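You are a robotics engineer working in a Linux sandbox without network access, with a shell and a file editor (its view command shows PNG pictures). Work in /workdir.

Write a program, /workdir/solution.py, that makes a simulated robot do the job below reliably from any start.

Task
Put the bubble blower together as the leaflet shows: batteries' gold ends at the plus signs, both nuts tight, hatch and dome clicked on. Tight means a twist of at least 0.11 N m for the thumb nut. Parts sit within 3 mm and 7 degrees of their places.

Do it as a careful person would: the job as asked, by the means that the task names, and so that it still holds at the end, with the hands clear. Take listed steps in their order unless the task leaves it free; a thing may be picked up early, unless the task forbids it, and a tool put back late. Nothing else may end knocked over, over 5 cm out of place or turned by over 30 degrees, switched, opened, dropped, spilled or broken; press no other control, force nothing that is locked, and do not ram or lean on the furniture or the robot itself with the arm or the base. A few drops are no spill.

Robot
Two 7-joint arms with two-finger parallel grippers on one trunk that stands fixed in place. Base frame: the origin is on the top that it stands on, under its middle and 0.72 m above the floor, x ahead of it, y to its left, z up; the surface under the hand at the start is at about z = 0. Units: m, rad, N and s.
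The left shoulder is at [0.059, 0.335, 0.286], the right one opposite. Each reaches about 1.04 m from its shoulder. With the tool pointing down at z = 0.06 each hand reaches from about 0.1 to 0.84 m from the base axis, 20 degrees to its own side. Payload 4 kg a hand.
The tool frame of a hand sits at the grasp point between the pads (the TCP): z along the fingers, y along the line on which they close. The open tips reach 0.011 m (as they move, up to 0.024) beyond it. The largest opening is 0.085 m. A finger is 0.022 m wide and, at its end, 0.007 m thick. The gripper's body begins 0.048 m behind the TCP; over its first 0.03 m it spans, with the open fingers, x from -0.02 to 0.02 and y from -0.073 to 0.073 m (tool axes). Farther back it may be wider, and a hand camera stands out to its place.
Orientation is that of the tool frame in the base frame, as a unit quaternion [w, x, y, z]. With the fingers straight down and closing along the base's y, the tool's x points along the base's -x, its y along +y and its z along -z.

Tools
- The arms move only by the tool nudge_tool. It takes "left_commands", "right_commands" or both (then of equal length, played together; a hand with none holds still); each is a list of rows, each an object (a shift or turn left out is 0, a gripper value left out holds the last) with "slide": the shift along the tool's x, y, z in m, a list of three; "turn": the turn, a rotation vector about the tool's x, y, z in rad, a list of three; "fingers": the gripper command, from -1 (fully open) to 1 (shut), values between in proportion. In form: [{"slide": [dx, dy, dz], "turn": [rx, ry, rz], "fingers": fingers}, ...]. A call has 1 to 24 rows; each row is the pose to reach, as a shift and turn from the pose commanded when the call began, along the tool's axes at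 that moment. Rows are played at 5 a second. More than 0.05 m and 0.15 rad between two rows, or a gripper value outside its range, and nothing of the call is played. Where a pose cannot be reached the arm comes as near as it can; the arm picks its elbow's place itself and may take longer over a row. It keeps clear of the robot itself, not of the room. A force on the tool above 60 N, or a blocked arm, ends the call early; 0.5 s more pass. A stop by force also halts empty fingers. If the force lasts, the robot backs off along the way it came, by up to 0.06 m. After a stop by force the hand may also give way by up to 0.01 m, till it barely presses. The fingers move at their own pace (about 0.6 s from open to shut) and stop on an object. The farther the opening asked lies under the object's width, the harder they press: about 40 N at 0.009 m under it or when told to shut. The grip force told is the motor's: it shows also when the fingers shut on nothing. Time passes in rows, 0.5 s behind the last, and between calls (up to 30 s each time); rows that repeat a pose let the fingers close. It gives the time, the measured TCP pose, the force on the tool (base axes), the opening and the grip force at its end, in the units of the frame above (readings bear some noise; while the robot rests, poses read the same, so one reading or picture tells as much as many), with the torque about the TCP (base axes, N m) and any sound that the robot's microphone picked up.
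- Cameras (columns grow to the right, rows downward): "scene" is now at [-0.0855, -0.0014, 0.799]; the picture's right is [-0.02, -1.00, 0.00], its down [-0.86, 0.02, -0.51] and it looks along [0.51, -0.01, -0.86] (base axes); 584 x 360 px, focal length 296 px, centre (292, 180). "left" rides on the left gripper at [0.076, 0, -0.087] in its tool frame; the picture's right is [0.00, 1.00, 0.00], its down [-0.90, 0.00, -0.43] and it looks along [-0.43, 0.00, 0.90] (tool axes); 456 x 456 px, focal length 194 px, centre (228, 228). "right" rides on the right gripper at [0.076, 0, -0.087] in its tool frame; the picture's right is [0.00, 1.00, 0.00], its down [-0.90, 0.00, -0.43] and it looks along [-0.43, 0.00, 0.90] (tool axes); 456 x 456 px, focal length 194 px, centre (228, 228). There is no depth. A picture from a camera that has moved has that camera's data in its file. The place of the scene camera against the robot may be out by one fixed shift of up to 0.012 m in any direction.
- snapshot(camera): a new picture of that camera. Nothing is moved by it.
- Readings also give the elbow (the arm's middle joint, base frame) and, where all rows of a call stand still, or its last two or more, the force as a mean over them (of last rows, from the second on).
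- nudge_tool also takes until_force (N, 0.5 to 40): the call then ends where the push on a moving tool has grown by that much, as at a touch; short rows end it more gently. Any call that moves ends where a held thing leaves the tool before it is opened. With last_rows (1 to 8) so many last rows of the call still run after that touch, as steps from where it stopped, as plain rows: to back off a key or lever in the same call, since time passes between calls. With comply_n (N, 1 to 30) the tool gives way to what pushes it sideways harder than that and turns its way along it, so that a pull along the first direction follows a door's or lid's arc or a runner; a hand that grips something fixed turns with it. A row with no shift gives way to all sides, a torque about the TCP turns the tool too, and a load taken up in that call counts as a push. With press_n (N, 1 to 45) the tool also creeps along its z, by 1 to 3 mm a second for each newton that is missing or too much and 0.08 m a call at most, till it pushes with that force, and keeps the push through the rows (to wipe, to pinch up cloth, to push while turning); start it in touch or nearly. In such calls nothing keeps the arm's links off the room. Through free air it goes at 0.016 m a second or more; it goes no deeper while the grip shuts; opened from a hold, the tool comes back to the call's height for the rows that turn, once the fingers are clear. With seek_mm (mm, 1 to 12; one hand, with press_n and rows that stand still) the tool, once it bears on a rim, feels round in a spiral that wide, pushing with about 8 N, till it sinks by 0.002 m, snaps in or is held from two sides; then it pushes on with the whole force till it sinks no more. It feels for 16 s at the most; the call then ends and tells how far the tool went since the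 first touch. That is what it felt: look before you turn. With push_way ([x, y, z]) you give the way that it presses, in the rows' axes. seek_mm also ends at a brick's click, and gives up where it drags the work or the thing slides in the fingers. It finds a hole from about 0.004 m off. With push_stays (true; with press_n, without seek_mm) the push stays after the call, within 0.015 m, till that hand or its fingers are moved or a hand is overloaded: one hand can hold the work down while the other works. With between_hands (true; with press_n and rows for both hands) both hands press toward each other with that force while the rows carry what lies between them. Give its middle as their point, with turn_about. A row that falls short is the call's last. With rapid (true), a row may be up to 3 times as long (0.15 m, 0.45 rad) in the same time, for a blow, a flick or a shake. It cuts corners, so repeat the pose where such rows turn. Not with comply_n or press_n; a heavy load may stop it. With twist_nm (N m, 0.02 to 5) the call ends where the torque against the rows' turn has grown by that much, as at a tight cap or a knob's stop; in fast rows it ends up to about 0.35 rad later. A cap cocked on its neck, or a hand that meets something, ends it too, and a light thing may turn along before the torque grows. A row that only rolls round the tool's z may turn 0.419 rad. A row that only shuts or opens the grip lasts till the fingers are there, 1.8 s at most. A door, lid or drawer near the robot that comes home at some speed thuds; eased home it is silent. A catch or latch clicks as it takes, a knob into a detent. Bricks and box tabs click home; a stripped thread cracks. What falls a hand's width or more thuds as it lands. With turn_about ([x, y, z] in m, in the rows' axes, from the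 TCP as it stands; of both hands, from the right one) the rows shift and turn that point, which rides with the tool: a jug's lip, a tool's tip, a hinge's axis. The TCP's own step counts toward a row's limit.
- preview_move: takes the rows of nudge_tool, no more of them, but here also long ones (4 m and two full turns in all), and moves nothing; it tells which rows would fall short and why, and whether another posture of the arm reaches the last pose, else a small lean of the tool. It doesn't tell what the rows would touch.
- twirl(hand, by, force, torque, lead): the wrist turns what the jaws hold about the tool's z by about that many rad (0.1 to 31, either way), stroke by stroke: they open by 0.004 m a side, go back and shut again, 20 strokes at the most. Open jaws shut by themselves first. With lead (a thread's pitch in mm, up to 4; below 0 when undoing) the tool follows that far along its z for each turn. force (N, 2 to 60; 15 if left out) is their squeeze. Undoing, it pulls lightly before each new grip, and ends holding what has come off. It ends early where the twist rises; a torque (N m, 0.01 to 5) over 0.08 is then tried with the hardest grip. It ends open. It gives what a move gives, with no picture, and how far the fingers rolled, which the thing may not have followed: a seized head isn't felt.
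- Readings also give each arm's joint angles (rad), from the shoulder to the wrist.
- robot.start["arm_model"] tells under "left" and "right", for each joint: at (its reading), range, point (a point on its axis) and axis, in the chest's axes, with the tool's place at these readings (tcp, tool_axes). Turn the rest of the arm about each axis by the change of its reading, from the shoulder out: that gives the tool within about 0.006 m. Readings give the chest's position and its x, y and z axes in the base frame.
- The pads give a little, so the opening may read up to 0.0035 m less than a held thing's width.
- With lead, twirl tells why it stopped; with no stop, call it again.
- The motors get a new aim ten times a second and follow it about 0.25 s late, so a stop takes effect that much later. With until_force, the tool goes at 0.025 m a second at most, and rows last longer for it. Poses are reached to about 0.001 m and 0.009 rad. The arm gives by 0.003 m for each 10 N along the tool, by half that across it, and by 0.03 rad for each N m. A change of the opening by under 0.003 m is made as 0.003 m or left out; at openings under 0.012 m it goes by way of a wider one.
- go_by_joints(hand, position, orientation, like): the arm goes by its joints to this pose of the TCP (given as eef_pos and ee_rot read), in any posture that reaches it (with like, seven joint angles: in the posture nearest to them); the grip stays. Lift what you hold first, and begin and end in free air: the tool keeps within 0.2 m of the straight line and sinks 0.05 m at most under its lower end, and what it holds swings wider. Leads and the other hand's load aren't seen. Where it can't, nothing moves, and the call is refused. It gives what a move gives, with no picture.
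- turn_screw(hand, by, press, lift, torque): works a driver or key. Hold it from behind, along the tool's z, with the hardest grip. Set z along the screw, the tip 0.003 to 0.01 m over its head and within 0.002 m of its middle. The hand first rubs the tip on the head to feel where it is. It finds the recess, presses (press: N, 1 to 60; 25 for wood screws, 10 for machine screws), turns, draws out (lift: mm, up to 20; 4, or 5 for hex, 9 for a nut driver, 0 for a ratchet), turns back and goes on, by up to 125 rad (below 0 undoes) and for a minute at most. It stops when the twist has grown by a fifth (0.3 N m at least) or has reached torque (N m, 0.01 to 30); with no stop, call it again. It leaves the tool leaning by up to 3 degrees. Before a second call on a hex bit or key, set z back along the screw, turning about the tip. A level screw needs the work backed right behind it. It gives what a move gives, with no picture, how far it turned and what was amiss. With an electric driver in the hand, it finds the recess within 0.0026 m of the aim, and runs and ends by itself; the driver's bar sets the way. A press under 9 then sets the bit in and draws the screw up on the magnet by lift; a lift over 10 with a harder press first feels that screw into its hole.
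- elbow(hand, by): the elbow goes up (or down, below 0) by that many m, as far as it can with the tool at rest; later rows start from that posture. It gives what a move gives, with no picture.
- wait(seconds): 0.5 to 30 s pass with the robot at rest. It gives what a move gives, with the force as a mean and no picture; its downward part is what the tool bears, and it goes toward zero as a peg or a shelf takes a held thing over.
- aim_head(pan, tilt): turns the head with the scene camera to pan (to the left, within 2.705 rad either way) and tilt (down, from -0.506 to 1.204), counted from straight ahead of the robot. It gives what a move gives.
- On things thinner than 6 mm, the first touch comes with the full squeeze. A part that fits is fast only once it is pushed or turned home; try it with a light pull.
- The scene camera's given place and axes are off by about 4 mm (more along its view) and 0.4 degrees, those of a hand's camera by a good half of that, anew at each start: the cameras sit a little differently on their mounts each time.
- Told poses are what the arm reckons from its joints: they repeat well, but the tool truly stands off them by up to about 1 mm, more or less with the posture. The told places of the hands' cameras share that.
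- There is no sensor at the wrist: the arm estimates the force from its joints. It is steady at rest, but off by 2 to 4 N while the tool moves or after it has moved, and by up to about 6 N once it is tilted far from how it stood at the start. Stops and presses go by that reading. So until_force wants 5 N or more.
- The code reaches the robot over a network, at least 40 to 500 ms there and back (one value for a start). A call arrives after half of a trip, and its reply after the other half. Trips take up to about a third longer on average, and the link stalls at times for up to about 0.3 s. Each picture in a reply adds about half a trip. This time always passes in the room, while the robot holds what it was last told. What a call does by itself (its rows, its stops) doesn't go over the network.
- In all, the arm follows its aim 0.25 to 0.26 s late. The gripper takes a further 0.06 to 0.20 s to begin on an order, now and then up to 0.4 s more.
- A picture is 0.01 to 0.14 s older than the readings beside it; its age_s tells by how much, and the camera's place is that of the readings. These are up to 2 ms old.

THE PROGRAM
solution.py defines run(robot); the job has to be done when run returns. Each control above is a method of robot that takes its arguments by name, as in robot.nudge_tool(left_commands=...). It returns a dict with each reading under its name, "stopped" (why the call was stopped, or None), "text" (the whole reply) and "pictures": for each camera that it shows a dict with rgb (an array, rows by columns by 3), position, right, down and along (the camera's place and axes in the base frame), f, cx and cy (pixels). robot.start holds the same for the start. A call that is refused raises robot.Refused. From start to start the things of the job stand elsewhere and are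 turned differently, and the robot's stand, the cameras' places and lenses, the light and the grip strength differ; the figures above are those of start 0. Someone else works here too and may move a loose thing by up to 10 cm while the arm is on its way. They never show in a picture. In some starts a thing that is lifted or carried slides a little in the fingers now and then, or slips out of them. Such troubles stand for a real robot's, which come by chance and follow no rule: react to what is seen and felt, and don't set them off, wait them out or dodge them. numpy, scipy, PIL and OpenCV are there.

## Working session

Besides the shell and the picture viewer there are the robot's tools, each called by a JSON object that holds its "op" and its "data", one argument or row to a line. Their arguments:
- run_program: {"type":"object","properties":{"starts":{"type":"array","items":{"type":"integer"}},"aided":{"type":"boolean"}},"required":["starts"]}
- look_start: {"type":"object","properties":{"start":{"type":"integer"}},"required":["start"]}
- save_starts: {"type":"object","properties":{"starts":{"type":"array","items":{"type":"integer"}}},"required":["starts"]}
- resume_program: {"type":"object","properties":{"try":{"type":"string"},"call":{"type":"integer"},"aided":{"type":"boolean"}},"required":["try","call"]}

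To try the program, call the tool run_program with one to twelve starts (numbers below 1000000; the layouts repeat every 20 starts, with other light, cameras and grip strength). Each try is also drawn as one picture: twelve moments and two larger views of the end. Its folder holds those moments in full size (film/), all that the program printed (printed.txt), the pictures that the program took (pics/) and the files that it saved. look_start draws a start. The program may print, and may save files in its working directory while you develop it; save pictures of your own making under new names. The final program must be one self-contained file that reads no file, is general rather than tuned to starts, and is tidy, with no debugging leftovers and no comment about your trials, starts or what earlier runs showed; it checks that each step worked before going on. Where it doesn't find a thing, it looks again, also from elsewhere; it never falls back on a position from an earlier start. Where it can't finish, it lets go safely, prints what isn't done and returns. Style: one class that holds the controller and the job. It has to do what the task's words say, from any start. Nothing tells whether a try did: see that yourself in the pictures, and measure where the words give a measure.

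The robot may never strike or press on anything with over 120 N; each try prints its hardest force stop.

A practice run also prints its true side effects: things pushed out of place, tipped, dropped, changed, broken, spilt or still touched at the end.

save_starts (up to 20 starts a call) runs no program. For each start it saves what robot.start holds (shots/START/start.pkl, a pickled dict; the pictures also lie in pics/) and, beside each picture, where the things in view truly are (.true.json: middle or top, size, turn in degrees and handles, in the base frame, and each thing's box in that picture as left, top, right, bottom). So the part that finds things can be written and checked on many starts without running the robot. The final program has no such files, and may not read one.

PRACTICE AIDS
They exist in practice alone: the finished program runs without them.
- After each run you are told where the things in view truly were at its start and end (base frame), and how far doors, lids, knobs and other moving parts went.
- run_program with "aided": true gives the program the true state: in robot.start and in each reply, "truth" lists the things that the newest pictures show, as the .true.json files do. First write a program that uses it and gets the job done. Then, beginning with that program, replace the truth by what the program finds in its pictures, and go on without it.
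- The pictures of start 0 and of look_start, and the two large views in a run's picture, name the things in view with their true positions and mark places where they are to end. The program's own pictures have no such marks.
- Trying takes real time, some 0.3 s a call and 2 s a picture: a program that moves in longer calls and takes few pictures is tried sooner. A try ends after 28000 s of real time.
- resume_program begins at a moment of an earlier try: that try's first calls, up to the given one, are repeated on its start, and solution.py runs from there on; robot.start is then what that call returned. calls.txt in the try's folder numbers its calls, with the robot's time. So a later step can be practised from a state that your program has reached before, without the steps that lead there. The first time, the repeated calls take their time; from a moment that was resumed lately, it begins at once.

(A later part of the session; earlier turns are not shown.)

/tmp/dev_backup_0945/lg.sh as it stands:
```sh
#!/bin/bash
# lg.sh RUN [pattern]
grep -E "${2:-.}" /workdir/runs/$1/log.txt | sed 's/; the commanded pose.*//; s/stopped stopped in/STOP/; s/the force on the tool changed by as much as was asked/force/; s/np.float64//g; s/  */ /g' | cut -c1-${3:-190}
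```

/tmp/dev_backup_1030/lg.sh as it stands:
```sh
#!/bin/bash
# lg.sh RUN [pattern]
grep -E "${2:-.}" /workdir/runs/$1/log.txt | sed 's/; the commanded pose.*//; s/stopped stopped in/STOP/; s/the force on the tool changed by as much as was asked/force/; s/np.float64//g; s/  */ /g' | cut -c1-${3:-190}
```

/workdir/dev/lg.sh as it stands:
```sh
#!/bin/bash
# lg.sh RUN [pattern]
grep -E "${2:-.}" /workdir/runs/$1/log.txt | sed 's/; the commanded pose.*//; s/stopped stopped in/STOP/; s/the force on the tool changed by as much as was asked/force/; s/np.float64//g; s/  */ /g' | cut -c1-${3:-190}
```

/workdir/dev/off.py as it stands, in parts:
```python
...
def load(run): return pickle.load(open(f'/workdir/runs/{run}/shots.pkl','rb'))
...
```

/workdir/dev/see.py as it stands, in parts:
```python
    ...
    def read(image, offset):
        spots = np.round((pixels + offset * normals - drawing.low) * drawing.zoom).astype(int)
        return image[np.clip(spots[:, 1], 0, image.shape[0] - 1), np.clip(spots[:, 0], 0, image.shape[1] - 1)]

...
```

View /workdir/runs/046_start426/film.png

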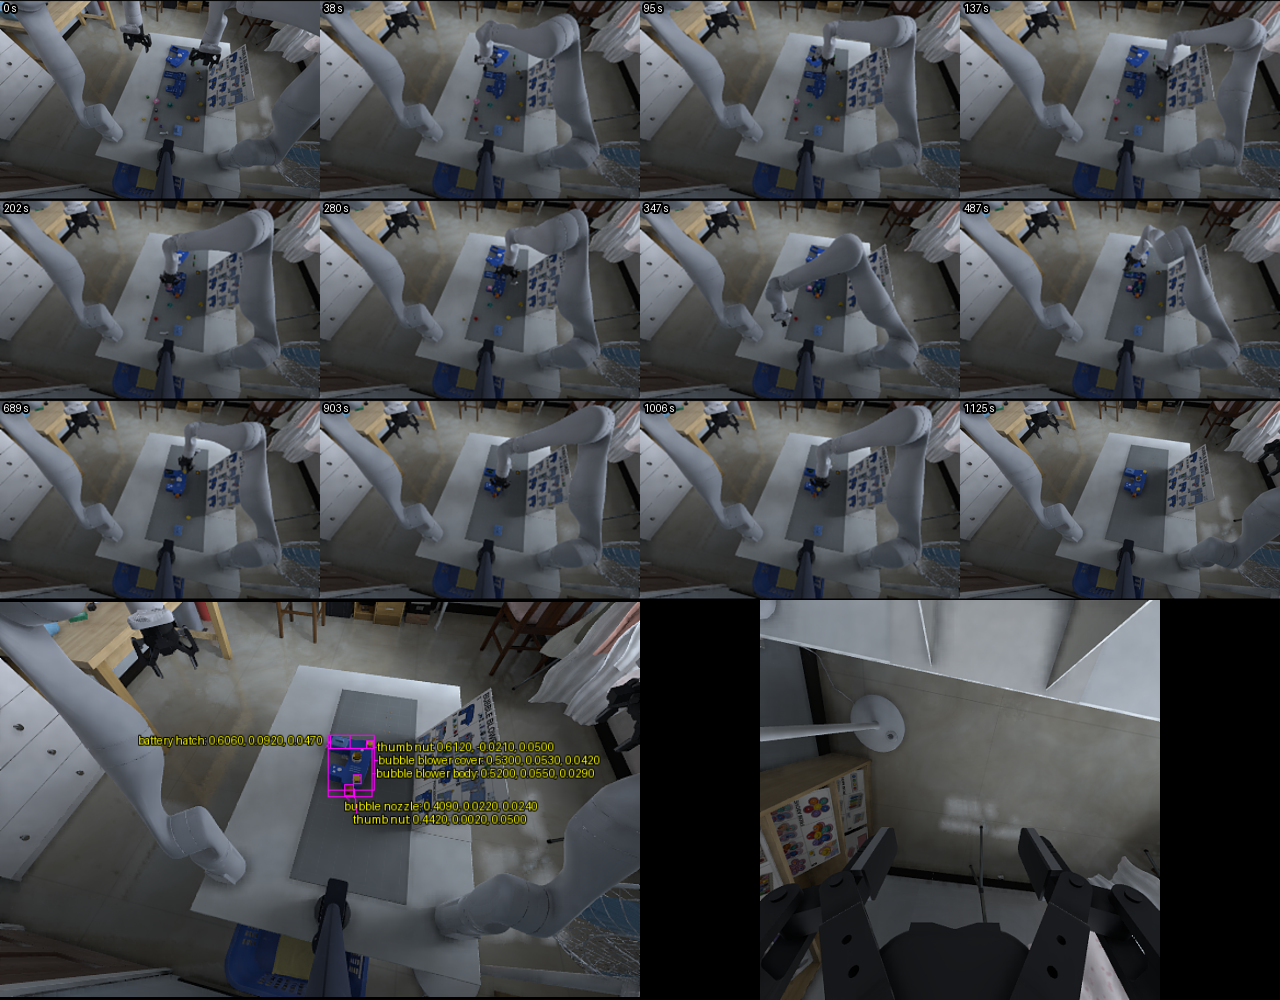

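```bash
cd /workdir; python - <<'EOF'
exec(open('/workdir/dev/off.py').read())
D=load('046_start426')
names=set(t['name'] for s in D['shots'] for t in s['truth'] or [])
print(names)
for s in D['shots'][-8:]: print(s['call'],[(t['name'],t['centre']) for t in s['truth'] if 'dome' in t['name'] or 'hatch' in t['name']])
ims=[cv2.resize(np.clip(s['picture']['rgb']*1.4,0,255).astype(np.uint8),(456,456)) for s in D['shots'][-9:]]
cv2.imwrite('/tmp/ps.png',np.vstack([np.hstack(ims[k:k+3]) for k in (0,3,6)])[...,::-1])
EOF
for r in 421 422 427 429 435 437; do echo "-- $r"; dev/lg.sh 046_start$r "SLIP|SHIFT|route|spot|NOT CONF|find body|MISS|PINCH|Error|stroke" 150; done
```

```text
{'thumb nut', 'fan wheel', 'battery hatch', 'soap pump', 'battery', 'toy trigger', 'bubble blower cover', 'large gear', 'bubble blower body', 'toy switch', 'small gear', 'gold dome', 'bubble nozzle', 'toy speaker', 'soap tank', 'toy motor'}
487 []
489 []
496 [('battery hatch', [0.165, -0.042, 0.016])]
499 [('battery hatch', [0.165, -0.042, 0.016])]
501 [('battery hatch', [0.165, -0.042, 0.016])]
504 []
506 []
514 [('battery hatch', [0.606, 0.092, 0.047])]
-- 421
[23|24] find body ('[510.8 46.4 8.5] yaw 179.7 tilt 0.5', 0.73)
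[452|314] twirl 2.0943951023931953 0.08 {'fingers rolled': 2.094, 'strokes': 2} None [615.1 -19.1 76.4] yaw 148.1 tilt 0.3
[462|317] twirl 2.0943951023931953 0.08 {'fingers rolled': 2.094, 'strokes': 2} None [615.1 -18.4 76.2] yaw 88.1 tilt 0.1
[473|320] twirl 2.0943951023931953 0.08 {'fingers rolled': 2.094, 'strokes': 2} None [614.8 -19.2 75.7] yaw 87.7 tilt 0.2
[484|323] twirl 2.0943951023931953 0.08 {'fingers rolled': 2.094, 'strokes': 2} None [614.8 -18.9 75.5] yaw 88.1 tilt 0.2
[495|326] twirl 2.0943951023931953 0.08 {'fingers rolled': 2.094, 'strokes': 2} None [614.8 -19.2 75.3] yaw 88.1 tilt 0.2
[506|329] twirl 2.0943951023931953 0.08 {'fingers rolled': 2.094, 'strokes': 2} None [614.8 -19.3 75.1] yaw 88.1 tilt 0.1
[517|332] twirl 2.0943951023931953 0.08 {'fingers rolled': 2.094, 'strokes': 2} None [614.4 -19.6 74.6] yaw 88.1 tilt 0.2
[528|335] twirl 2.0943951023931953 0.08 {'fingers rolled': 2.094, 'strokes': 2} None [614.6 -18.9 74.9] yaw 88.1 tilt 0.1
[538|338] twirl 2.0943951023931953 0.08 {'fingers rolled': 2.094, 'strokes': 2} None [614.8 -19. 74.4] yaw 88.1 tilt 0.1
[550|341] twirl 2.0943951023931953 0.08 {'fingers rolled': 2.094, 'strokes': 2} None [614.6 -18. 73.6] yaw 88.1 tilt 0.1
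[560|344] twirl 2.0943951023931953 0.08 {'fingers rolled': 2.094, 'strokes': 2} None [614.6 -18.2 74.2] yaw 88.1 tilt 0.1
[571|347] twirl 2.0943951023931953 0.08 {'fingers rolled': 2.094, 'strokes': 2} None [614.9 -19.1 73.5] yaw 88.1 tilt 0.1
[582|350] twirl 2.0943951023931953 0.08 {'fingers rolled': 2.094, 'strokes': 2} None [615. -18.8 73.5] yaw 88.1 tilt 0.2
[593|353] twirl 2.0943951023931953 0.08 {'fingers rolled': 2.094, 'strokes': 2} None [614. -19.4 73.1] yaw 88.1 tilt 0.1
[604|356] twirl 2.0943951023931953 0.08 {'fingers rolled': 2.094, 'strokes': 2} None [614.3 -19. 73.2] yaw 87.9 tilt 0.1
[615|359] twirl 2.0943951023931953 0.08 {'fingers rolled': 2.094, 'strokes': 2} None [614.2 -19.4 72.9] yaw 88.1 tilt 0.2
[626|362] twirl 2.0943951023931953 0.08 {'fingers rolled': 2.094, 'strokes': 2} None [614.5 -19. 73.7] yaw 88.2 tilt 0.5
[645|365] twirl 2.0943951023931953 0.08 {'fingers rolled': 1.518, 'strokes': 3} the twist at the wrist rose to the torque asked for [614.3 -19.2 72.1]
[658|368] twirl 0.3 0.14 {'fingers rolled': 0.017, 'strokes': 2} the twist at the wrist rose to the torque asked for [615.2 -19. 73.7] yaw -158.3 tilt
[684|386] twirl 2.0943951023931953 0.08 {'fingers rolled': 2.094, 'strokes': 2} None [442.2 -15.2 71.7] yaw 89.8 tilt 0.6
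[695|389] twirl 2.0943951023931953 0.08 {'fingers rolled': 2.094, 'strokes': 2} None [441.7 -12.7 74.8] yaw 89.9 tilt 0.4
[706|392] twirl 2.0943951023931953 0.08 {'fingers rolled': 2.094, 'strokes': 2} None [443. -13.3 75.3] yaw 89.8 tilt 0.2
[716|395] twirl 2.0943951023931953 0.08 {'fingers rolled': 2.094, 'strokes': 2} None [442.4 -14. 73.6] yaw 89.6 tilt 0.1
[727|398] twirl 2.0943951023931953 0.08 {'fingers rolled': 2.094, 'strokes': 2} None [442.4 -14.3 74.2] yaw 89.8 tilt 0.2
[738|401] twirl 2.0943951023931953 0.08 {'fingers rolled': 2.094, 'strokes': 2} None [442.5 -14.7 73.9] yaw 89.7 tilt 0.3
[748|404] twirl 2.0943951023931953 0.08 {'fingers rolled': 2.094, 'strokes': 2} None [442. -14. 73.6] yaw 89.7 tilt 0.2
[759|407] twirl 2.0943951023931953 0.08 {'fingers rolled': 2.094, 'strokes': 2} None [442.5 -14. 73.2] yaw 89.8 tilt 0.2
[769|410] twirl 2.0943951023931953 0.08 {'fingers rolled': 2.094, 'strokes': 2} None [442.4 -14.6 72.3] yaw 89.7 tilt 0.0
[780|413] twirl 2.0943951023931953 0.08 {'fingers rolled': 2.094, 'strokes': 2} None [443. -14.3 72.9] yaw 89.8 tilt 0.1
[790|416] twirl 2.0943951023931953 0.08 {'fingers rolled': 2.094, 'strokes': 2} None [442. -14.1 72.2] yaw 89.8 tilt 0.0
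[801|419] twirl 2.0943951023931953 0.08 {'fingers rolled': 2.094, 'strokes': 2} None [442.4 -14.2 71.9] yaw 89.7 tilt 0.2
[812|422] twirl 2.0943951023931953 0.08 {'fingers rolled': 2.094, 'strokes': 2} None [442.3 -13.9 71.9] yaw 89.7 tilt 0.1
[822|425] twirl 2.0943951023931953 0.08 {'fingers rolled': 2.094, 'strokes': 2} None [442.5 -13.1 71.5] yaw 89.7 tilt 0.2
[833|428] twirl 2.0943951023931953 0.08 {'fingers rolled': 2.094, 'strokes': 2} None [441.7 -14.2 71.4] yaw 89.7 tilt 0.2
[844|431] twirl 2.0943951023931953 0.08 {'fingers rolled': 2.094, 'strokes': 2} None [442.8 -14.9 71.1] yaw 89.6 tilt 0.2
[854|434] twirl 2.0943951023931953 0.08 {'fingers rolled': 2.094, 'strokes': 2} None [442. -14.4 71. ] yaw 89.6 tilt 0.3
[872|437] twirl 2.0943951023931953 0.08 {'fingers rolled': 1.536, 'strokes': 3} the twist at the wrist rose to the torque asked for [442.5 -14.6 70.9]
[886|440] twirl 0.3 0.14 {'fingers rolled': 0.017, 'strokes': 2} the twist at the wrist rose to the torque asked for [442.3 -14.3 71.6] yaw -156.1 til
-- 422
[22|24] find body ('[513.8 44.9 9.2] yaw -179.6 tilt 0.1', 0.7)
[360|261] SLIP battery [839.3 -86.1 44.8] yaw -179.7 tilt 0.4
[361|262] no route []
[361|262] no route []
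[368|266] == battery ('right', 25.3, 'PINCH to 0', 0.003, '[808.5 -37.7 34.9] yaw 180.0 tilt 25.0')
[382|278] no route []
[382|278] no route []
[384|280] == battery ('right', 16.8, 'PINCH to 0', 0.004, '[807.7 -43.5 34.9] yaw 180.0 tilt 25.0')
[398|292] no route []
[398|292] no route []
[400|294] == battery ('left', 28.2, 'PINCH to 0', 0.003, '[848.2 -52.1 34.9] yaw 153.1 tilt 30.0')
[421|305] spot [722.5 -50.3 36. ] yaw 152.5 tilt 27.0 -> [720. -50. 5.9] yaw 155.0 tilt 0.0
[434|315] no route []
[442|318] MISS [-0.004 -0.002 -0.002 -0.011 0.007 0.002] [-0.716 0.398 -0.36 1.222 0.129 1.536 2.82 ]
[515|362] LOAD SHIFTED
[515|362] spot [721.3 -99.5 55.1] yaw -58.4 tilt 24.0 -> [685.2 -80.9 6. ] yaw -148.9 tilt 0.0
[530|369] no route []
[598|416] twirl 2.0943951023931953 0.08 {'fingers rolled': 2.094, 'strokes': 2} None [614.1 -19.3 76.1] yaw -148.4 tilt 1.0
[607|419] twirl 2.0943951023931953 0.08 {'fingers rolled': 2.094, 'strokes': 2} None [613.2 -19.8 76.5] yaw 151.5 tilt 0.1
[618|422] twirl 2.0943951023931953 0.08 {'fingers rolled': 2.094, 'strokes': 2} None [613.4 -19.4 75.8] yaw 151.5 tilt 0.1
[629|425] twirl 2.0943951023931953 0.08 {'fingers rolled': 2.094, 'strokes': 2} None [613.4 -19.3 76.1] yaw 151.4 tilt 0.2
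[640|428] twirl 2.0943951023931953 0.08 {'fingers rolled': 2.094, 'strokes': 2} None [613.1 -19. 75.6] yaw 151.8 tilt 0.2
[651|431] twirl 2.0943951023931953 0.08 {'fingers rolled': 2.094, 'strokes': 2} None [613.9 -19.5 75.1] yaw 151.6 tilt 0.1
[662|434] twirl 2.0943951023931953 0.08 {'fingers rolled': 2.094, 'strokes': 2} None [614. -19.6 75.2] yaw 151.6 tilt 0.1
[673|437] twirl 2.0943951023931953 0.08 {'fingers rolled': 2.094, 'strokes': 2} None [613.9 -19. 74.9] yaw 151.5 tilt 0.2
[684|440] twirl 2.0943951023931953 0.08 {'fingers rolled': 2.094, 'strokes': 2} None [613. -19.5 74.5] yaw 151.3 tilt 0.2
[695|443] twirl 2.0943951023931953 0.08 {'fingers rolled': 2.094, 'strokes': 2} None [613.5 -19.7 74.2] yaw 151.5 tilt 0.4
[706|446] twirl 2.0943951023931953 0.08 {'fingers rolled': 2.094, 'strokes': 2} None [612.9 -18.9 73.6] yaw 151.5 tilt 0.2
[717|449] twirl 2.0943951023931953 0.08 {'fingers rolled': 2.094, 'strokes': 2} None [613.8 -19.4 73.4] yaw 151.5 tilt 0.1
[728|452] twirl 2.0943951023931953 0.08 {'fingers rolled': 2.094, 'strokes': 2} None [614.2 -19.7 74. ] yaw 151.4 tilt 0.2
[739|455] twirl 2.0943951023931953 0.08 {'fingers rolled': 2.094, 'strokes': 2} None [613.3 -19.5 73. ] yaw 151.4 tilt 0.2
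[750|458] twirl 2.0943951023931953 0.08 {'fingers rolled': 2.094, 'strokes': 2} None [613. -19. 72.9] yaw 151.5 tilt 0.1
[761|461] twirl 2.0943951023931953 0.08 {'fingers rolled': 2.094, 'strokes': 2} None [613.7 -19.2 72.2] yaw 151.6 tilt 0.2
[772|464] twirl 2.0943951023931953 0.08 {'fingers rolled': 2.094, 'strokes': 2} None [614.1 -19.3 72.1] yaw 151.4 tilt 0.2
[790|467] twirl 2.0943951023931953 0.08 {'fingers rolled': 1.518, 'strokes': 3} the twist at the wrist rose to the torque asked for [614.2 -20.4 72.5]
[804|470] twirl 0.3 0.14 {'fingers rolled': 0.035, 'strokes': 2} the twist at the wrist rose to the torque asked for [614.1 -18.9 72. ] yaw -94.7 tilt
[851|491] twirl 2.0943951023931953 0.08 {'fingers rolled': 2.094, 'strokes': 3} None [442.6 -14.7 74.9] yaw 32.3 tilt 0.8
[861|494] twirl 2.0943951023931953 0.08 {'fingers rolled': 2.094, 'strokes': 2} None [442.1 -16.2 74.7] yaw 31.9 tilt 0.1
[873|497] twirl 2.0943951023931953 0.08 {'fingers rolled': 2.094, 'strokes': 2} None [442.1 -15.2 74.6] yaw 92.3 tilt 0.3
[884|500] twirl 2.0943951023931953 0.08 {'fingers rolled': 2.094, 'strokes': 2} None [441.7 -15.8 74. ] yaw 92.3 tilt 0.2
[895|503] twirl 2.0943951023931953 0.08 {'fingers rolled': 2.094, 'strokes': 2} None [441.6 -15.7 74. ] yaw 92.1 tilt 0.3
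[905|506] twirl 2.0943951023931953 0.08 {'fingers rolled': 2.094, 'strokes': 2} None [441.5 -16.1 73.8] yaw 92.2 tilt 0.3
[916|509] twirl 2.0943951023931953 0.08 {'fingers rolled': 2.094, 'strokes': 2} None [442.2 -15.1 73.7] yaw 92.3 tilt 0.1
[927|512] twirl 2.0943951023931953 0.08 {'fingers rolled': 2.094, 'strokes': 2} None [442.2 -14.7 73.1] yaw 92.1 tilt 0.2
[938|515] twirl 2.0943951023931953 0.08 {'fingers rolled': 2.094, 'strokes': 2} None [442.5 -15.4 73.3] yaw 91.8 tilt 0.1
[948|518] twirl 2.0943951023931953 0.08 {'fingers rolled': 2.094, 'strokes': 2} None [441.8 -16. 72.9] yaw 92.3 tilt 0.1
[959|521] twirl 2.0943951023931953 0.08 {'fingers rolled': 2.094, 'strokes': 2} None [442.3 -14.7 72.2] yaw 91.9 tilt 0.3
[970|524] twirl 2.0943951023931953 0.08 {'fingers rolled': 2.094, 'strokes': 2} None [442.7 -15.3 72.1] yaw 92.1 tilt 0.2
[981|527] twirl 2.0943951023931953 0.08 {'fingers rolled': 2.094, 'strokes': 2} None [442.1 -15.2 72.5] yaw 91.9 tilt 0.0
[992|530] twirl 2.0943951023931953 0.08 {'fingers rolled': 2.094, 'strokes': 2} None [441.9 -15.9 71.4] yaw 92.3 tilt 0.1
[1002|533] twirl 2.0943951023931953 0.08 {'fingers rolled': 2.094, 'strokes': 2} None [441.7 -15.6 71.9] yaw 92.1 tilt 0.2
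[1013|536] twirl 2.0943951023931953 0.08 {'fingers rolled': 2.094, 'strokes': 2} None [441.5 -15.5 72.1] yaw 92.1 tilt 0.3
[1024|539] twirl 2.0943951023931953 0.08 {'fingers rolled': 2.094, 'strokes': 2} None [442.3 -15.8 71.5] yaw 92.1 tilt 0.2
[1043|542] twirl 2.0943951023931953 0.08 {'fingers rolled': 1.536, 'strokes': 3} the twist at the wrist rose to the torque asked for [440.9 -14.9 71.2
[1057|545] twirl 0.3 0.14 {'fingers rolled': 0.035, 'strokes': 2} the twist at the wrist rose to the torque asked for [441.7 -15.7 71.8] yaw -153.7 ti
-- 427
[28|25] find body ('[510.8 44.4 5.7] yaw 179.8 tilt 0.5', 0.77)
[44|33] == switch ('right', 9.1, 'PINCH to 0', 0.014, '[125.2 170.1 28.8] yaw -133.0 tilt 30.0')
[83|41] spot [197.3 193. 25.1] yaw -163.3 tilt 57.0 -> [220. 200. 0.] yaw 16.9 tilt 0.0
[222|146] == pump ('right', 3.4, 'PINCH to 0', 0.014, '[265.1 160.7 32.3] yaw -111.6 tilt 15.0')
[231|153] spot [293.3 95.4 36.6] yaw -112.0 tilt 12.0 -> [295. 100. 6.] yaw -111.0 tilt 0.0
[329|240] == large gear ('right', 5.2, 'PINCH to 0', 0.014, '[340. 156.6 34.2] yaw -84.3 tilt 15.1')
[338|247] spot [370.3 74.3 38.8] yaw -83.6 tilt 3.0 -> [370. 75. 6.1] yaw -70.4 tilt 0.0
[550|376] twirl 2.0943951023931953 0.08 {'fingers rolled': 2.094, 'strokes': 2} None [614. -20.2 75.7] yaw 29.9 tilt 1.6
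[562|379] twirl 2.0943951023931953 0.08 {'fingers rolled': 2.094, 'strokes': 2} None [613.1 -20.4 75.1] yaw 89.7 tilt 0.4
[573|382] twirl 2.0943951023931953 0.08 {'fingers rolled': 2.094, 'strokes': 2} None [613.3 -20.8 74.8] yaw 89.8 tilt 0.2
[584|385] twirl 2.0943951023931953 0.08 {'fingers rolled': 2.094, 'strokes': 2} None [612.4 -19. 74.9] yaw 89.5 tilt 0.2
[595|388] twirl 2.0943951023931953 0.08 {'fingers rolled': 2.094, 'strokes': 2} None [613.5 -21.1 74.8] yaw 89.8 tilt 0.2
[606|391] twirl 2.0943951023931953 0.08 {'fingers rolled': 2.094, 'strokes': 2} None [613.4 -20.1 73.2] yaw 89.8 tilt 0.0
[617|394] twirl 2.0943951023931953 0.08 {'fingers rolled': 2.094, 'strokes': 2} None [613.4 -20.4 74.2] yaw 89.6 tilt 0.2
[628|397] twirl 2.0943951023931953 0.08 {'fingers rolled': 2.094, 'strokes': 2} None [613. -20.5 73.2] yaw 89.8 tilt 0.1
[640|400] twirl 2.0943951023931953 0.08 {'fingers rolled': 2.094, 'strokes': 2} None [613.4 -20.2 73.8] yaw 89.7 tilt 0.3
[651|403] twirl 2.0943951023931953 0.08 {'fingers rolled': 2.094, 'strokes': 2} None [613.1 -20.1 73.2] yaw 89.5 tilt 0.4
[662|406] twirl 2.0943951023931953 0.08 {'fingers rolled': 2.094, 'strokes': 2} None [613.1 -20.6 72.6] yaw 89.7 tilt 0.3
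[673|409] twirl 2.0943951023931953 0.08 {'fingers rolled': 2.094, 'strokes': 2} None [613.2 -20.4 72.7] yaw 89.7 tilt 0.1
[684|412] twirl 2.0943951023931953 0.08 {'fingers rolled': 2.094, 'strokes': 2} None [612.8 -21. 72.1] yaw 89.7 tilt 0.3
[695|415] twirl 2.0943951023931953 0.08 {'fingers rolled': 2.094, 'strokes': 2} None [612.9 -20.1 71.4] yaw 89.7 tilt 0.2
[707|418] twirl 2.0943951023931953 0.08 {'fingers rolled': 2.094, 'strokes': 2} None [612.9 -20.4 72.1] yaw 89.7 tilt 0.1
[718|421] twirl 2.0943951023931953 0.08 {'fingers rolled': 2.094, 'strokes': 2} None [613. -20.3 71.5] yaw 89.7 tilt 0.4
[729|424] twirl 2.0943951023931953 0.08 {'fingers rolled': 2.094, 'strokes': 2} None [613.7 -19.6 71.3] yaw 89.6 tilt 0.3
[748|427] twirl 2.0943951023931953 0.08 {'fingers rolled': 1.536, 'strokes': 3} the twist at the wrist rose to the torque asked for [613.8 -21.1 71.6]
[762|430] twirl 0.3 0.14 {'fingers rolled': 0.035, 'strokes': 2} the twist at the wrist rose to the torque asked for [613.1 -20.9 71.4] yaw -158.4 til
[790|448] twirl 2.0943951023931953 0.08 {'fingers rolled': 2.094, 'strokes': 2} None [441.9 -15.7 76.1] yaw 89.8 tilt 1.2
[800|451] twirl 2.0943951023931953 0.08 {'fingers rolled': 2.094, 'strokes': 2} None [442.8 -14.5 76.8] yaw 90.0 tilt 0.3
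[811|454] twirl 2.0943951023931953 0.08 {'fingers rolled': 2.094, 'strokes': 2} None [442.9 -14.1 75.3] yaw 90.1 tilt 0.1
[822|457] twirl 2.0943951023931953 0.08 {'fingers rolled': 2.094, 'strokes': 2} None [442.2 -14.4 75.6] yaw 89.8 tilt 0.1
[834|460] twirl 2.0943951023931953 0.08 {'fingers rolled': 2.094, 'strokes': 2} None [442.6 -15.1 75.9] yaw 90.1 tilt 0.2
[845|463] twirl 2.0943951023931953 0.08 {'fingers rolled': 2.094, 'strokes': 2} None [442.5 -15.7 75. ] yaw 90.2 tilt 0.3
[856|466] twirl 2.0943951023931953 0.08 {'fingers rolled': 2.094, 'strokes': 2} None [442.2 -14.1 75.1] yaw 90.0 tilt 0.0
[866|469] twirl 2.0943951023931953 0.08 {'fingers rolled': 2.094, 'strokes': 2} None [442.8 -14.7 75.5] yaw 90.0 tilt 0.2
[878|472] twirl 2.0943951023931953 0.08 {'fingers rolled': 2.094, 'strokes': 2} None [442.9 -15.9 73.8] yaw 89.8 tilt 0.1
< truncated lines 142-164 >
...': 2.094, 'strokes': 2} None [613.8 -18.2 73.7] yaw 90.8 tilt 0.2
[602|377] twirl 2.0943951023931953 0.08 {'fingers rolled': 2.094, 'strokes': 2} None [613.3 -17.6 73.5] yaw 91.0 tilt 0.3
[614|380] twirl 2.0943951023931953 0.08 {'fingers rolled': 2.094, 'strokes': 2} None [613.3 -18.3 73.3] yaw 91.0 tilt 0.2
[624|383] twirl 2.0943951023931953 0.08 {'fingers rolled': 2.094, 'strokes': 2} None [613.6 -17.5 72.7] yaw 91.0 tilt 0.3
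[636|386] twirl 2.0943951023931953 0.08 {'fingers rolled': 2.094, 'strokes': 2} None [612.8 -18.6 72.5] yaw 90.6 tilt 0.4
[647|389] twirl 2.0943951023931953 0.08 {'fingers rolled': 2.094, 'strokes': 2} None [612.7 -19.3 73. ] yaw 90.8 tilt 0.0
[658|392] twirl 2.0943951023931953 0.08 {'fingers rolled': 2.094, 'strokes': 2} None [612.7 -18.2 71.9] yaw 90.6 tilt 0.3
[669|395] twirl 2.0943951023931953 0.08 {'fingers rolled': 2.094, 'strokes': 2} None [613.4 -17.3 71.5] yaw 90.8 tilt 0.3
[680|398] twirl 2.0943951023931953 0.08 {'fingers rolled': 2.094, 'strokes': 2} None [613.9 -17.6 72. ] yaw 90.6 tilt 0.0
[691|401] twirl 2.0943951023931953 0.08 {'fingers rolled': 2.094, 'strokes': 2} None [614.6 -17.5 71.1] yaw 91.0 tilt 0.1
[710|404] twirl 2.0943951023931953 0.08 {'fingers rolled': 1.536, 'strokes': 3} the twist at the wrist rose to the torque asked for [612.5 -18.9 70.8]
[724|407] twirl 0.3 0.14 {'fingers rolled': 0.017, 'strokes': 2} the twist at the wrist rose to the torque asked for [613.9 -18.2 71.3] yaw -155.6 til
[753|425] twirl 2.0943951023931953 0.08 {'fingers rolled': 2.094, 'strokes': 2} None [440.9 -11.1 75.7] yaw 88.9 tilt 0.8
[764|428] twirl 2.0943951023931953 0.08 {'fingers rolled': 2.094, 'strokes': 2} None [441. -10. 75.4] yaw 88.7 tilt 0.4
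[775|431] twirl 2.0943951023931953 0.08 {'fingers rolled': 2.094, 'strokes': 2} None [441.2 -10.1 75.1] yaw 88.7 tilt 0.3
[786|434] twirl 2.0943951023931953 0.08 {'fingers rolled': 2.094, 'strokes': 2} None [441.5 -11.1 75.1] yaw 88.5 tilt 0.2
[796|437] twirl 2.0943951023931953 0.08 {'fingers rolled': 2.094, 'strokes': 2} None [441.3 -11.1 74.9] yaw 88.9 tilt 0.1
[808|440] twirl 2.0943951023931953 0.08 {'fingers rolled': 2.094, 'strokes': 2} None [441.9 -10.9 74.2] yaw 88.4 tilt 0.2
[818|443] twirl 2.0943951023931953 0.08 {'fingers rolled': 2.094, 'strokes': 2} None [441. -11.4 74.2] yaw 88.4 tilt 0.3
[829|446] twirl 2.0943951023931953 0.08 {'fingers rolled': 2.094, 'strokes': 2} None [440.6 -10.8 73.7] yaw 88.5 tilt 0.1
[840|449] twirl 2.0943951023931953 0.08 {'fingers rolled': 2.094, 'strokes': 2} None [440.7 -10.8 74.1] yaw 88.7 tilt 0.2
[851|452] twirl 2.0943951023931953 0.08 {'fingers rolled': 2.094, 'strokes': 2} None [441.1 -11.1 73.1] yaw 88.5 tilt 0.1
[862|455] twirl 2.0943951023931953 0.08 {'fingers rolled': 2.094, 'strokes': 2} None [440.7 -11.3 73.4] yaw 88.5 tilt 0.3
[873|458] twirl 2.0943951023931953 0.08 {'fingers rolled': 2.094, 'strokes': 2} None [441.1 -10.5 72.4] yaw 88.5 tilt 0.2
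[884|461] twirl 2.0943951023931953 0.08 {'fingers rolled': 2.094, 'strokes': 2} None [440.9 -10.8 73.1] yaw 88.5 tilt 0.1
[895|464] twirl 2.0943951023931953 0.08 {'fingers rolled': 2.094, 'strokes': 2} None [441. -10.6 72.7] yaw 88.5 tilt 0.2
[906|467] twirl 2.0943951023931953 0.08 {'fingers rolled': 2.094, 'strokes': 2} None [440.8 -10.9 72.1] yaw 88.7 tilt 0.3
[917|470] twirl 2.0943951023931953 0.08 {'fingers rolled': 2.094, 'strokes': 2} None [441.2 -11.1 71.8] yaw 88.5 tilt 0.1
[928|473] twirl 2.0943951023931953 0.08 {'fingers rolled': 2.094, 'strokes': 2} None [441.2 -11. 71.7] yaw 88.5 tilt 0.0
[946|476] twirl 2.0943951023931953 0.08 {'fingers rolled': 1.518, 'strokes': 3} the twist at the wrist rose to the torque asked for [441.2 -11.2 71.5]
[960|479] twirl 0.3 0.14 {'fingers rolled': 0.035, 'strokes': 2} the twist at the wrist rose to the torque asked for [440.6 -11.3 71.8] yaw -157.5 til
-- 435
[24|24] find body ('[572.7 62.5 6.6] yaw 109.9 tilt 0.5', 0.73)
[288|214] == battery ('right', 5.9, 'PINCH to 0', 0.014, '[755.7 -86.2 34.3] yaw -0.2 tilt 15.0')
[295|221] spot [722.2 -75. 35. ] yaw -0.2 tilt 12.0 -> [720. -75. 5.9] yaw 179.6 tilt 0.0
[308|229] no route []
[447|322] twirl 2.0943951023931953 0.08 {'fingers rolled': 2.094, 'strokes': 2} None [540.5 -53.4 76.2] yaw 139.0 tilt 0.7
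[456|325] twirl 2.0943951023931953 0.08 {'fingers rolled': 2.094, 'strokes': 2} None [540.8 -53.5 75.8] yaw 79.1 tilt 0.1
[467|328] twirl 2.0943951023931953 0.08 {'fingers rolled': 2.094, 'strokes': 2} None [541.1 -52.6 75.6] yaw 79.0 tilt 0.2
[478|331] twirl 2.0943951023931953 0.08 {'fingers rolled': 2.094, 'strokes': 2} None [541.2 -52.9 75.5] yaw 79.0 tilt 0.2
[489|334] twirl 2.0943951023931953 0.08 {'fingers rolled': 2.094, 'strokes': 2} None [541.9 -52.9 75.6] yaw 78.7 tilt 0.2
[500|337] twirl 2.0943951023931953 0.08 {'fingers rolled': 2.094, 'strokes': 2} None [541.6 -53.2 74.5] yaw 78.9 tilt 0.1
[511|340] twirl 2.0943951023931953 0.08 {'fingers rolled': 2.094, 'strokes': 2} None [541.8 -54. 74.9] yaw 79.0 tilt 0.2
[522|343] twirl 2.0943951023931953 0.08 {'fingers rolled': 2.094, 'strokes': 2} None [541.9 -52.8 74.5] yaw 78.9 tilt 0.4
[533|346] twirl 2.0943951023931953 0.08 {'fingers rolled': 2.094, 'strokes': 2} None [542.5 -53.5 74.2] yaw 79.0 tilt 0.3
[544|349] twirl 2.0943951023931953 0.08 {'fingers rolled': 2.094, 'strokes': 2} None [541.7 -53.6 73.3] yaw 79.0 tilt 0.1
[555|352] twirl 2.0943951023931953 0.08 {'fingers rolled': 2.094, 'strokes': 2} None [542.1 -52.6 73.6] yaw 78.7 tilt 0.0
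[566|355] twirl 2.0943951023931953 0.08 {'fingers rolled': 2.094, 'strokes': 2} None [542.4 -53.5 74. ] yaw 79.1 tilt 0.1
[577|358] twirl 2.0943951023931953 0.08 {'fingers rolled': 2.094, 'strokes': 2} None [541.7 -53.9 73.5] yaw 78.8 tilt 0.5
[588|361] twirl 2.0943951023931953 0.08 {'fingers rolled': 2.094, 'strokes': 2} None [541.1 -52.5 72.1] yaw 79.0 tilt 0.3
[598|364] twirl 2.0943951023931953 0.08 {'fingers rolled': 2.094, 'strokes': 2} None [542.9 -52.5 73.3] yaw 79.0 tilt 0.0
[609|367] twirl 2.0943951023931953 0.08 {'fingers rolled': 2.094, 'strokes': 2} None [542.7 -52.5 72.4] yaw 79.0 tilt 0.1
[620|370] twirl 2.0943951023931953 0.08 {'fingers rolled': 2.094, 'strokes': 2} None [542.7 -53.6 71.7] yaw 79.0 tilt 0.1
[639|373] twirl 2.0943951023931953 0.08 {'fingers rolled': 1.536, 'strokes': 3} the twist at the wrist rose to the torque asked for [541.7 -54.8 72.2]
[653|376] twirl 0.3 0.14 {'fingers rolled': 0.017, 'strokes': 2} the twist at the wrist rose to the torque asked for [541.4 -53.6 72.8] yaw -169.4 til
[680|394] twirl 2.0943951023931953 0.08 {'fingers rolled': 2.094, 'strokes': 2} None [489.4 110. 75.3] yaw 49.0 tilt 0.7
[690|397] twirl 2.0943951023931953 0.08 {'fingers rolled': 2.094, 'strokes': 2} None [489.8 110.3 74.6] yaw 49.0 tilt 0.1
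[702|400] twirl 2.0943951023931953 0.08 {'fingers rolled': 2.094, 'strokes': 2} None [489.4 109.8 75. ] yaw 109.0 tilt 0.0
[713|403] twirl 2.0943951023931953 0.08 {'fingers rolled': 2.094, 'strokes': 2} None [489.1 109.9 74.5] yaw 109.0 tilt 0.2
[723|406] twirl 2.0943951023931953 0.08 {'fingers rolled': 2.094, 'strokes': 2} None [490. 110.4 74.3] yaw 108.8 tilt 0.1
[734|409] twirl 2.0943951023931953 0.08 {'fingers rolled': 2.094, 'strokes': 2} None [489.3 109.9 74.1] yaw 109.0 tilt 0.2
[745|412] twirl 2.0943951023931953 0.08 {'fingers rolled': 2.094, 'strokes': 2} None [489.5 110. 73.7] yaw 109.0 tilt 0.0
[756|415] twirl 2.0943951023931953 0.08 {'fingers rolled': 2.094, 'strokes': 2} None [489.3 109.5 73.6] yaw 108.8 tilt 0.1
[767|418] twirl 2.0943951023931953 0.08 {'fingers rolled': 2.094, 'strokes': 2} None [488.6 109.4 73.2] yaw 109.0 tilt 0.2
[777|421] twirl 2.0943951023931953 0.08 {'fingers rolled': 2.094, 'strokes': 2} None [488.6 109.1 72.8] yaw 109.0 tilt 0.2
[788|424] twirl 2.0943951023931953 0.08 {'fingers rolled': 2.094, 'strokes': 2} None [488.4 111.4 72.8] yaw 109.0 tilt 0.2
[799|427] twirl 2.0943951023931953 0.08 {'fingers rolled': 2.094, 'strokes': 2} None [490. 112.4 72.9] yaw 108.8 tilt 0.1
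[810|430] twirl 2.0943951023931953 0.08 {'fingers rolled': 2.094, 'strokes': 2} None [489.8 112.5 72.5] yaw 109.0 tilt 0.2
[821|433] twirl 2.0943951023931953 0.08 {'fingers rolled': 2.094, 'strokes': 2} None [490.2 111.4 71.5] yaw 109.0 tilt 0.2
[831|436] twirl 2.0943951023931953 0.08 {'fingers rolled': 2.094, 'strokes': 2} None [490.7 111.3 72. ] yaw 108.8 tilt 0.2
[842|439] twirl 2.0943951023931953 0.08 {'fingers rolled': 2.094, 'strokes': 2} None [490.4 112.2 71.8] yaw 109.0 tilt 0.4
[852|442] twirl 2.0943951023931953 0.08 {'fingers rolled': 2.094, 'strokes': 2} None [489.9 112.3 72. ] yaw 109.2 tilt 0.1
[871|445] twirl 2.0943951023931953 0.08 {'fingers rolled': 1.536, 'strokes': 3} the twist at the wrist rose to the torque asked for [490. 110.4 71.4] 
[885|448] twirl 0.3 0.14 {'fingers rolled': 0.017, 'strokes': 2} the twist at the wrist rose to the torque asked for [489.7 110. 72.2] yaw -137.8 tilt
-- 437
[22|23] find body ('[510.2 46.7 7.1] yaw 179.9 tilt 0.4', 0.74)
[39|31] == switch ('right', 3.6, 'PINCH to 0', 0.014, '[ 95.6 207.8 29.4] yaw 177.5 tilt 15.0')
[39|31] no route []
[70|32] no route []
[80|38] == switch ('right', 3.5, 'PINCH to 0', 0.014, '[100.2 207.5 28.6] yaw 177.3 tilt 15.0')
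[84|39] no route ['[100.2 207.5 78.6] yaw 177.3 tilt 15.0']
[95|46] no route []
[95|46] == switch ('right', 3.8, 'PINCH to 0', 0.014, '[ 95.3 208.5 34. ] yaw 176.8 tilt 15.0')
[95|46] no route []
[98|47] no route []
[105|53] == switch ('right', 4.4, 'PINCH to 0', 0.014, '[ 96.7 208.1 29.6] yaw 177.6 tilt 30.0')
[108|54] no route ['[ 96.7 208.1 79.6] yaw 177.6 tilt 30.0']
[120|61] no route []
[120|61] == switch ('right', 4.8, 'PINCH to 0', 0.014, '[101.3 207.9 31.6] yaw 177.4 tilt 30.0')
[124|62] no route ['[101.3 207.9 81.6] yaw 177.4 tilt 30.0']
[127|63] no route []
[133|69] == switch ('right', 4.6, 'PINCH to 0', 0.014, '[ 92.5 208.3 29.4] yaw 177.4 tilt 30.0')
[136|70] no route ['[ 92.5 208.3 79.4] yaw 177.4 tilt 30.0']
[150|78] no route []
[150|78] == switch ('right', 4.6, 'PINCH to 0', 0.014, '[ 96.6 208.3 29.6] yaw -3.1 tilt 30.0')
[158|85] spot [302.4 99.9 35.3] yaw -3.2 tilt 30.0 -> [295. 100. 6.] yaw -3.1 tilt 0.0
[524|365] SLIP cover [801.1 100.5 52. ] yaw 105.3 tilt 4.6
[525|366] no route []
[591|412] twirl 2.0943951023931953 0.08 {'fingers rolled': 2.094, 'strokes': 2} None [614.1 -19.2 73.1] yaw -29.0 tilt 0.7
[604|415] twirl 2.0943951023931953 0.08 {'fingers rolled': 2.094, 'strokes': 2} None [615. -21.8 76.1] yaw 90.6 tilt 0.3
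[615|418] twirl 2.0943951023931953 0.08 {'fingers rolled': 2.094, 'strokes': 2} None [614.7 -21.9 76.2] yaw 90.6 tilt 0.2
[626|421] twirl 2.0943951023931953 0.08 {'fingers rolled': 2.094, 'strokes': 2} None [614.7 -19.7 74.7] yaw 90.9 tilt 0.1
[637|424] twirl 2.0943951023931953 0.08 {'fingers rolled': 2.094, 'strokes': 2} None [614.6 -20.1 76.4] yaw 91.0 tilt 0.2
[648|427] twirl 2.0943951023931953 0.08 {'fingers rolled': 2.094, 'strokes': 2} None [614.8 -20.8 74.7] yaw 90.9 tilt 0.2
[659|430] twirl 2.0943951023931953 0.08 {'fingers rolled': 2.094, 'strokes': 2} None [614.2 -21.6 74.6] yaw 90.8 tilt 0.0
[670|433] twirl 2.0943951023931953 0.08 {'fingers rolled': 2.094, 'strokes': 2} None [614.6 -21.6 74. ] yaw 91.0 tilt 0.1
[681|436] twirl 2.0943951023931953 0.08 {'fingers rolled': 2.094, 'strokes': 2} None [615.3 -21.1 75.2] yaw 90.9 tilt 0.2
[692|439] twirl 2.0943951023931953 0.08 {'fingers rolled': 2.094, 'strokes': 2} None [614.3 -21.7 74.3] yaw 90.9 tilt 0.0
[703|442] twirl 2.0943951023931953 0.08 {'fingers rolled': 2.094, 'strokes': 2} None [614.2 -20.4 73. ] yaw 90.8 tilt 0.2
[714|445] twirl 2.0943951023931953 0.08 {'fingers rolled': 2.094, 'strokes': 2} None [615.3 -20.4 74. ] yaw 90.6 tilt 0.2
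[725|448] twirl 2.0943951023931953 0.08 {'fingers rolled': 2.094, 'strokes': 2} None [614.1 -21. 73.1] yaw 91.0 tilt 0.2
[736|451] twirl 2.0943951023931953 0.08 {'fingers rolled': 2.094, 'strokes': 2} None [614.4 -21.2 74. ] yaw 91.0 tilt 0.0
[747|454] twirl 2.0943951023931953 0.08 {'fingers rolled': 2.094, 'strokes': 2} None [614.4 -21.4 73.6] yaw 91.0 tilt 0.4
[758|457] twirl 2.0943951023931953 0.08 {'fingers rolled': 2.094, 'strokes': 2} None [614.1 -21.5 72.5] yaw 90.8 tilt 0.3
[769|460] twirl 2.0943951023931953 0.08 {'fingers rolled': 2.094, 'strokes': 2} None [615. -20.6 74. ] yaw 91.0 tilt 0.2
[788|463] twirl 2.0943951023931953 0.08 {'fingers rolled': 1.518, 'strokes': 3} the twist at the wrist rose to the torque asked for [614.7 -20.9 73.5]
[801|466] twirl 0.3 0.14 {'fingers rolled': 0.017, 'strokes': 2} the twist at the wrist rose to the torque asked for [615.4 -20.4 73.9] yaw -156.3 til
[829|484] twirl 2.0943951023931953 0.08 {'fingers rolled': 2.094, 'strokes': 2} None [444. -8.5 75.9] yaw 57.4 tilt 0.7
[839|487] twirl 2.0943951023931953 0.08 {'fingers rolled': 2.094, 'strokes': 2} None [444.3 -9.7 75.1] yaw 57.2 tilt 0.3
[850|490] twirl 2.0943951023931953 0.08 {'fingers rolled': 2.094, 'strokes': 2} None [443.8 -10.6 74.8] yaw 57.2 tilt 0.1
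[861|493] twirl 2.0943951023931953 0.08 {'fingers rolled': 2.094, 'strokes': 2} None [443.8 -10.3 75.6] yaw 57.2 tilt 0.1
[871|496] twirl 2.0943951023931953 0.08 {'fingers rolled': 2.094, 'strokes': 2} None [443.8 -9.4 74.3] yaw 57.1 tilt 0.1
[882|499] twirl 2.0943951023931953 0.08 {'fingers rolled': 2.094, 'strokes': 2} None [445.4 -8.5 75.3] yaw 57.2 tilt 0.1
[893|502] twirl 2.0943951023931953 0.08 {'fingers rolled': 2.094, 'strokes': 2} None [445. -9.8 74.3] yaw 57.1 tilt 0.1
[904|505] twirl 2.0943951023931953 0.08 {'fingers rolled': 2.094, 'strokes': 2} None [445.8 -9.7 74. ] yaw 57.5 tilt 0.1
[914|508] twirl 2.0943951023931953 0.08 {'fingers rolled': 2.094, 'strokes': 2} None [445.6 -10.5 73.7] yaw 57.1 tilt 0.0
[925|511] twirl 2.0943951023931953 0.08 {'fingers rolled': 2.094, 'strokes': 2} None [444.8 -9.8 72.9] yaw 57.2 tilt 0.1
[936|514] twirl 2.0943951023931953 0.08 {'fingers rolled': 2.094, 'strokes': 2} None [444.7 -10.5 73.4] yaw 57.2 tilt 0.1
[947|517] twirl 2.0943951023931953 0.08 {'fingers rolled': 2.094, 'strokes': 2} None [444.2 -10.3 72.3] yaw 57.1 tilt 0.0
[958|520] twirl 2.0943951023931953 0.08 {'fingers rolled': 2.094, 'strokes': 2} None [443.5 -10.4 72.5] yaw 57.4 tilt 0.1
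[968|523] twirl 2.0943951023931953 0.08 {'fingers rolled': 2.094, 'strokes': 2} None [443.4 -10.6 72. ] yaw 57.4 tilt 0.1
[980|526] twirl 2.0943951023931953 0.08 {'fingers rolled': 2.094, 'strokes': 2} None [444.5 -9.6 72.9] yaw 57.2 tilt 0.1
[991|529] twirl 2.0943951023931953 0.08 {'fingers rolled': 2.094, 'strokes': 2} None [445. -9.3 72. ] yaw 57.5 tilt 0.1
[1002|532] twirl 2.0943951023931953 0.08 {'fingers rolled': 2.094, 'strokes': 2} None [444.4 -10.1 72. ] yaw 57.2 tilt 0.1
[1020|535] twirl 2.0943951023931953 0.08 {'fingers rolled': 1.536, 'strokes': 3} the twist at the wrist rose to the torque asked for [444.1 -10.3 71.1
[1035|538] twirl 0.3 0.14 {'fingers rolled': 0.035, 'strokes': 2} the twist at the wrist rose to the torque asked for [444.9 -10.3 71.7] yaw -128.0 ti
```

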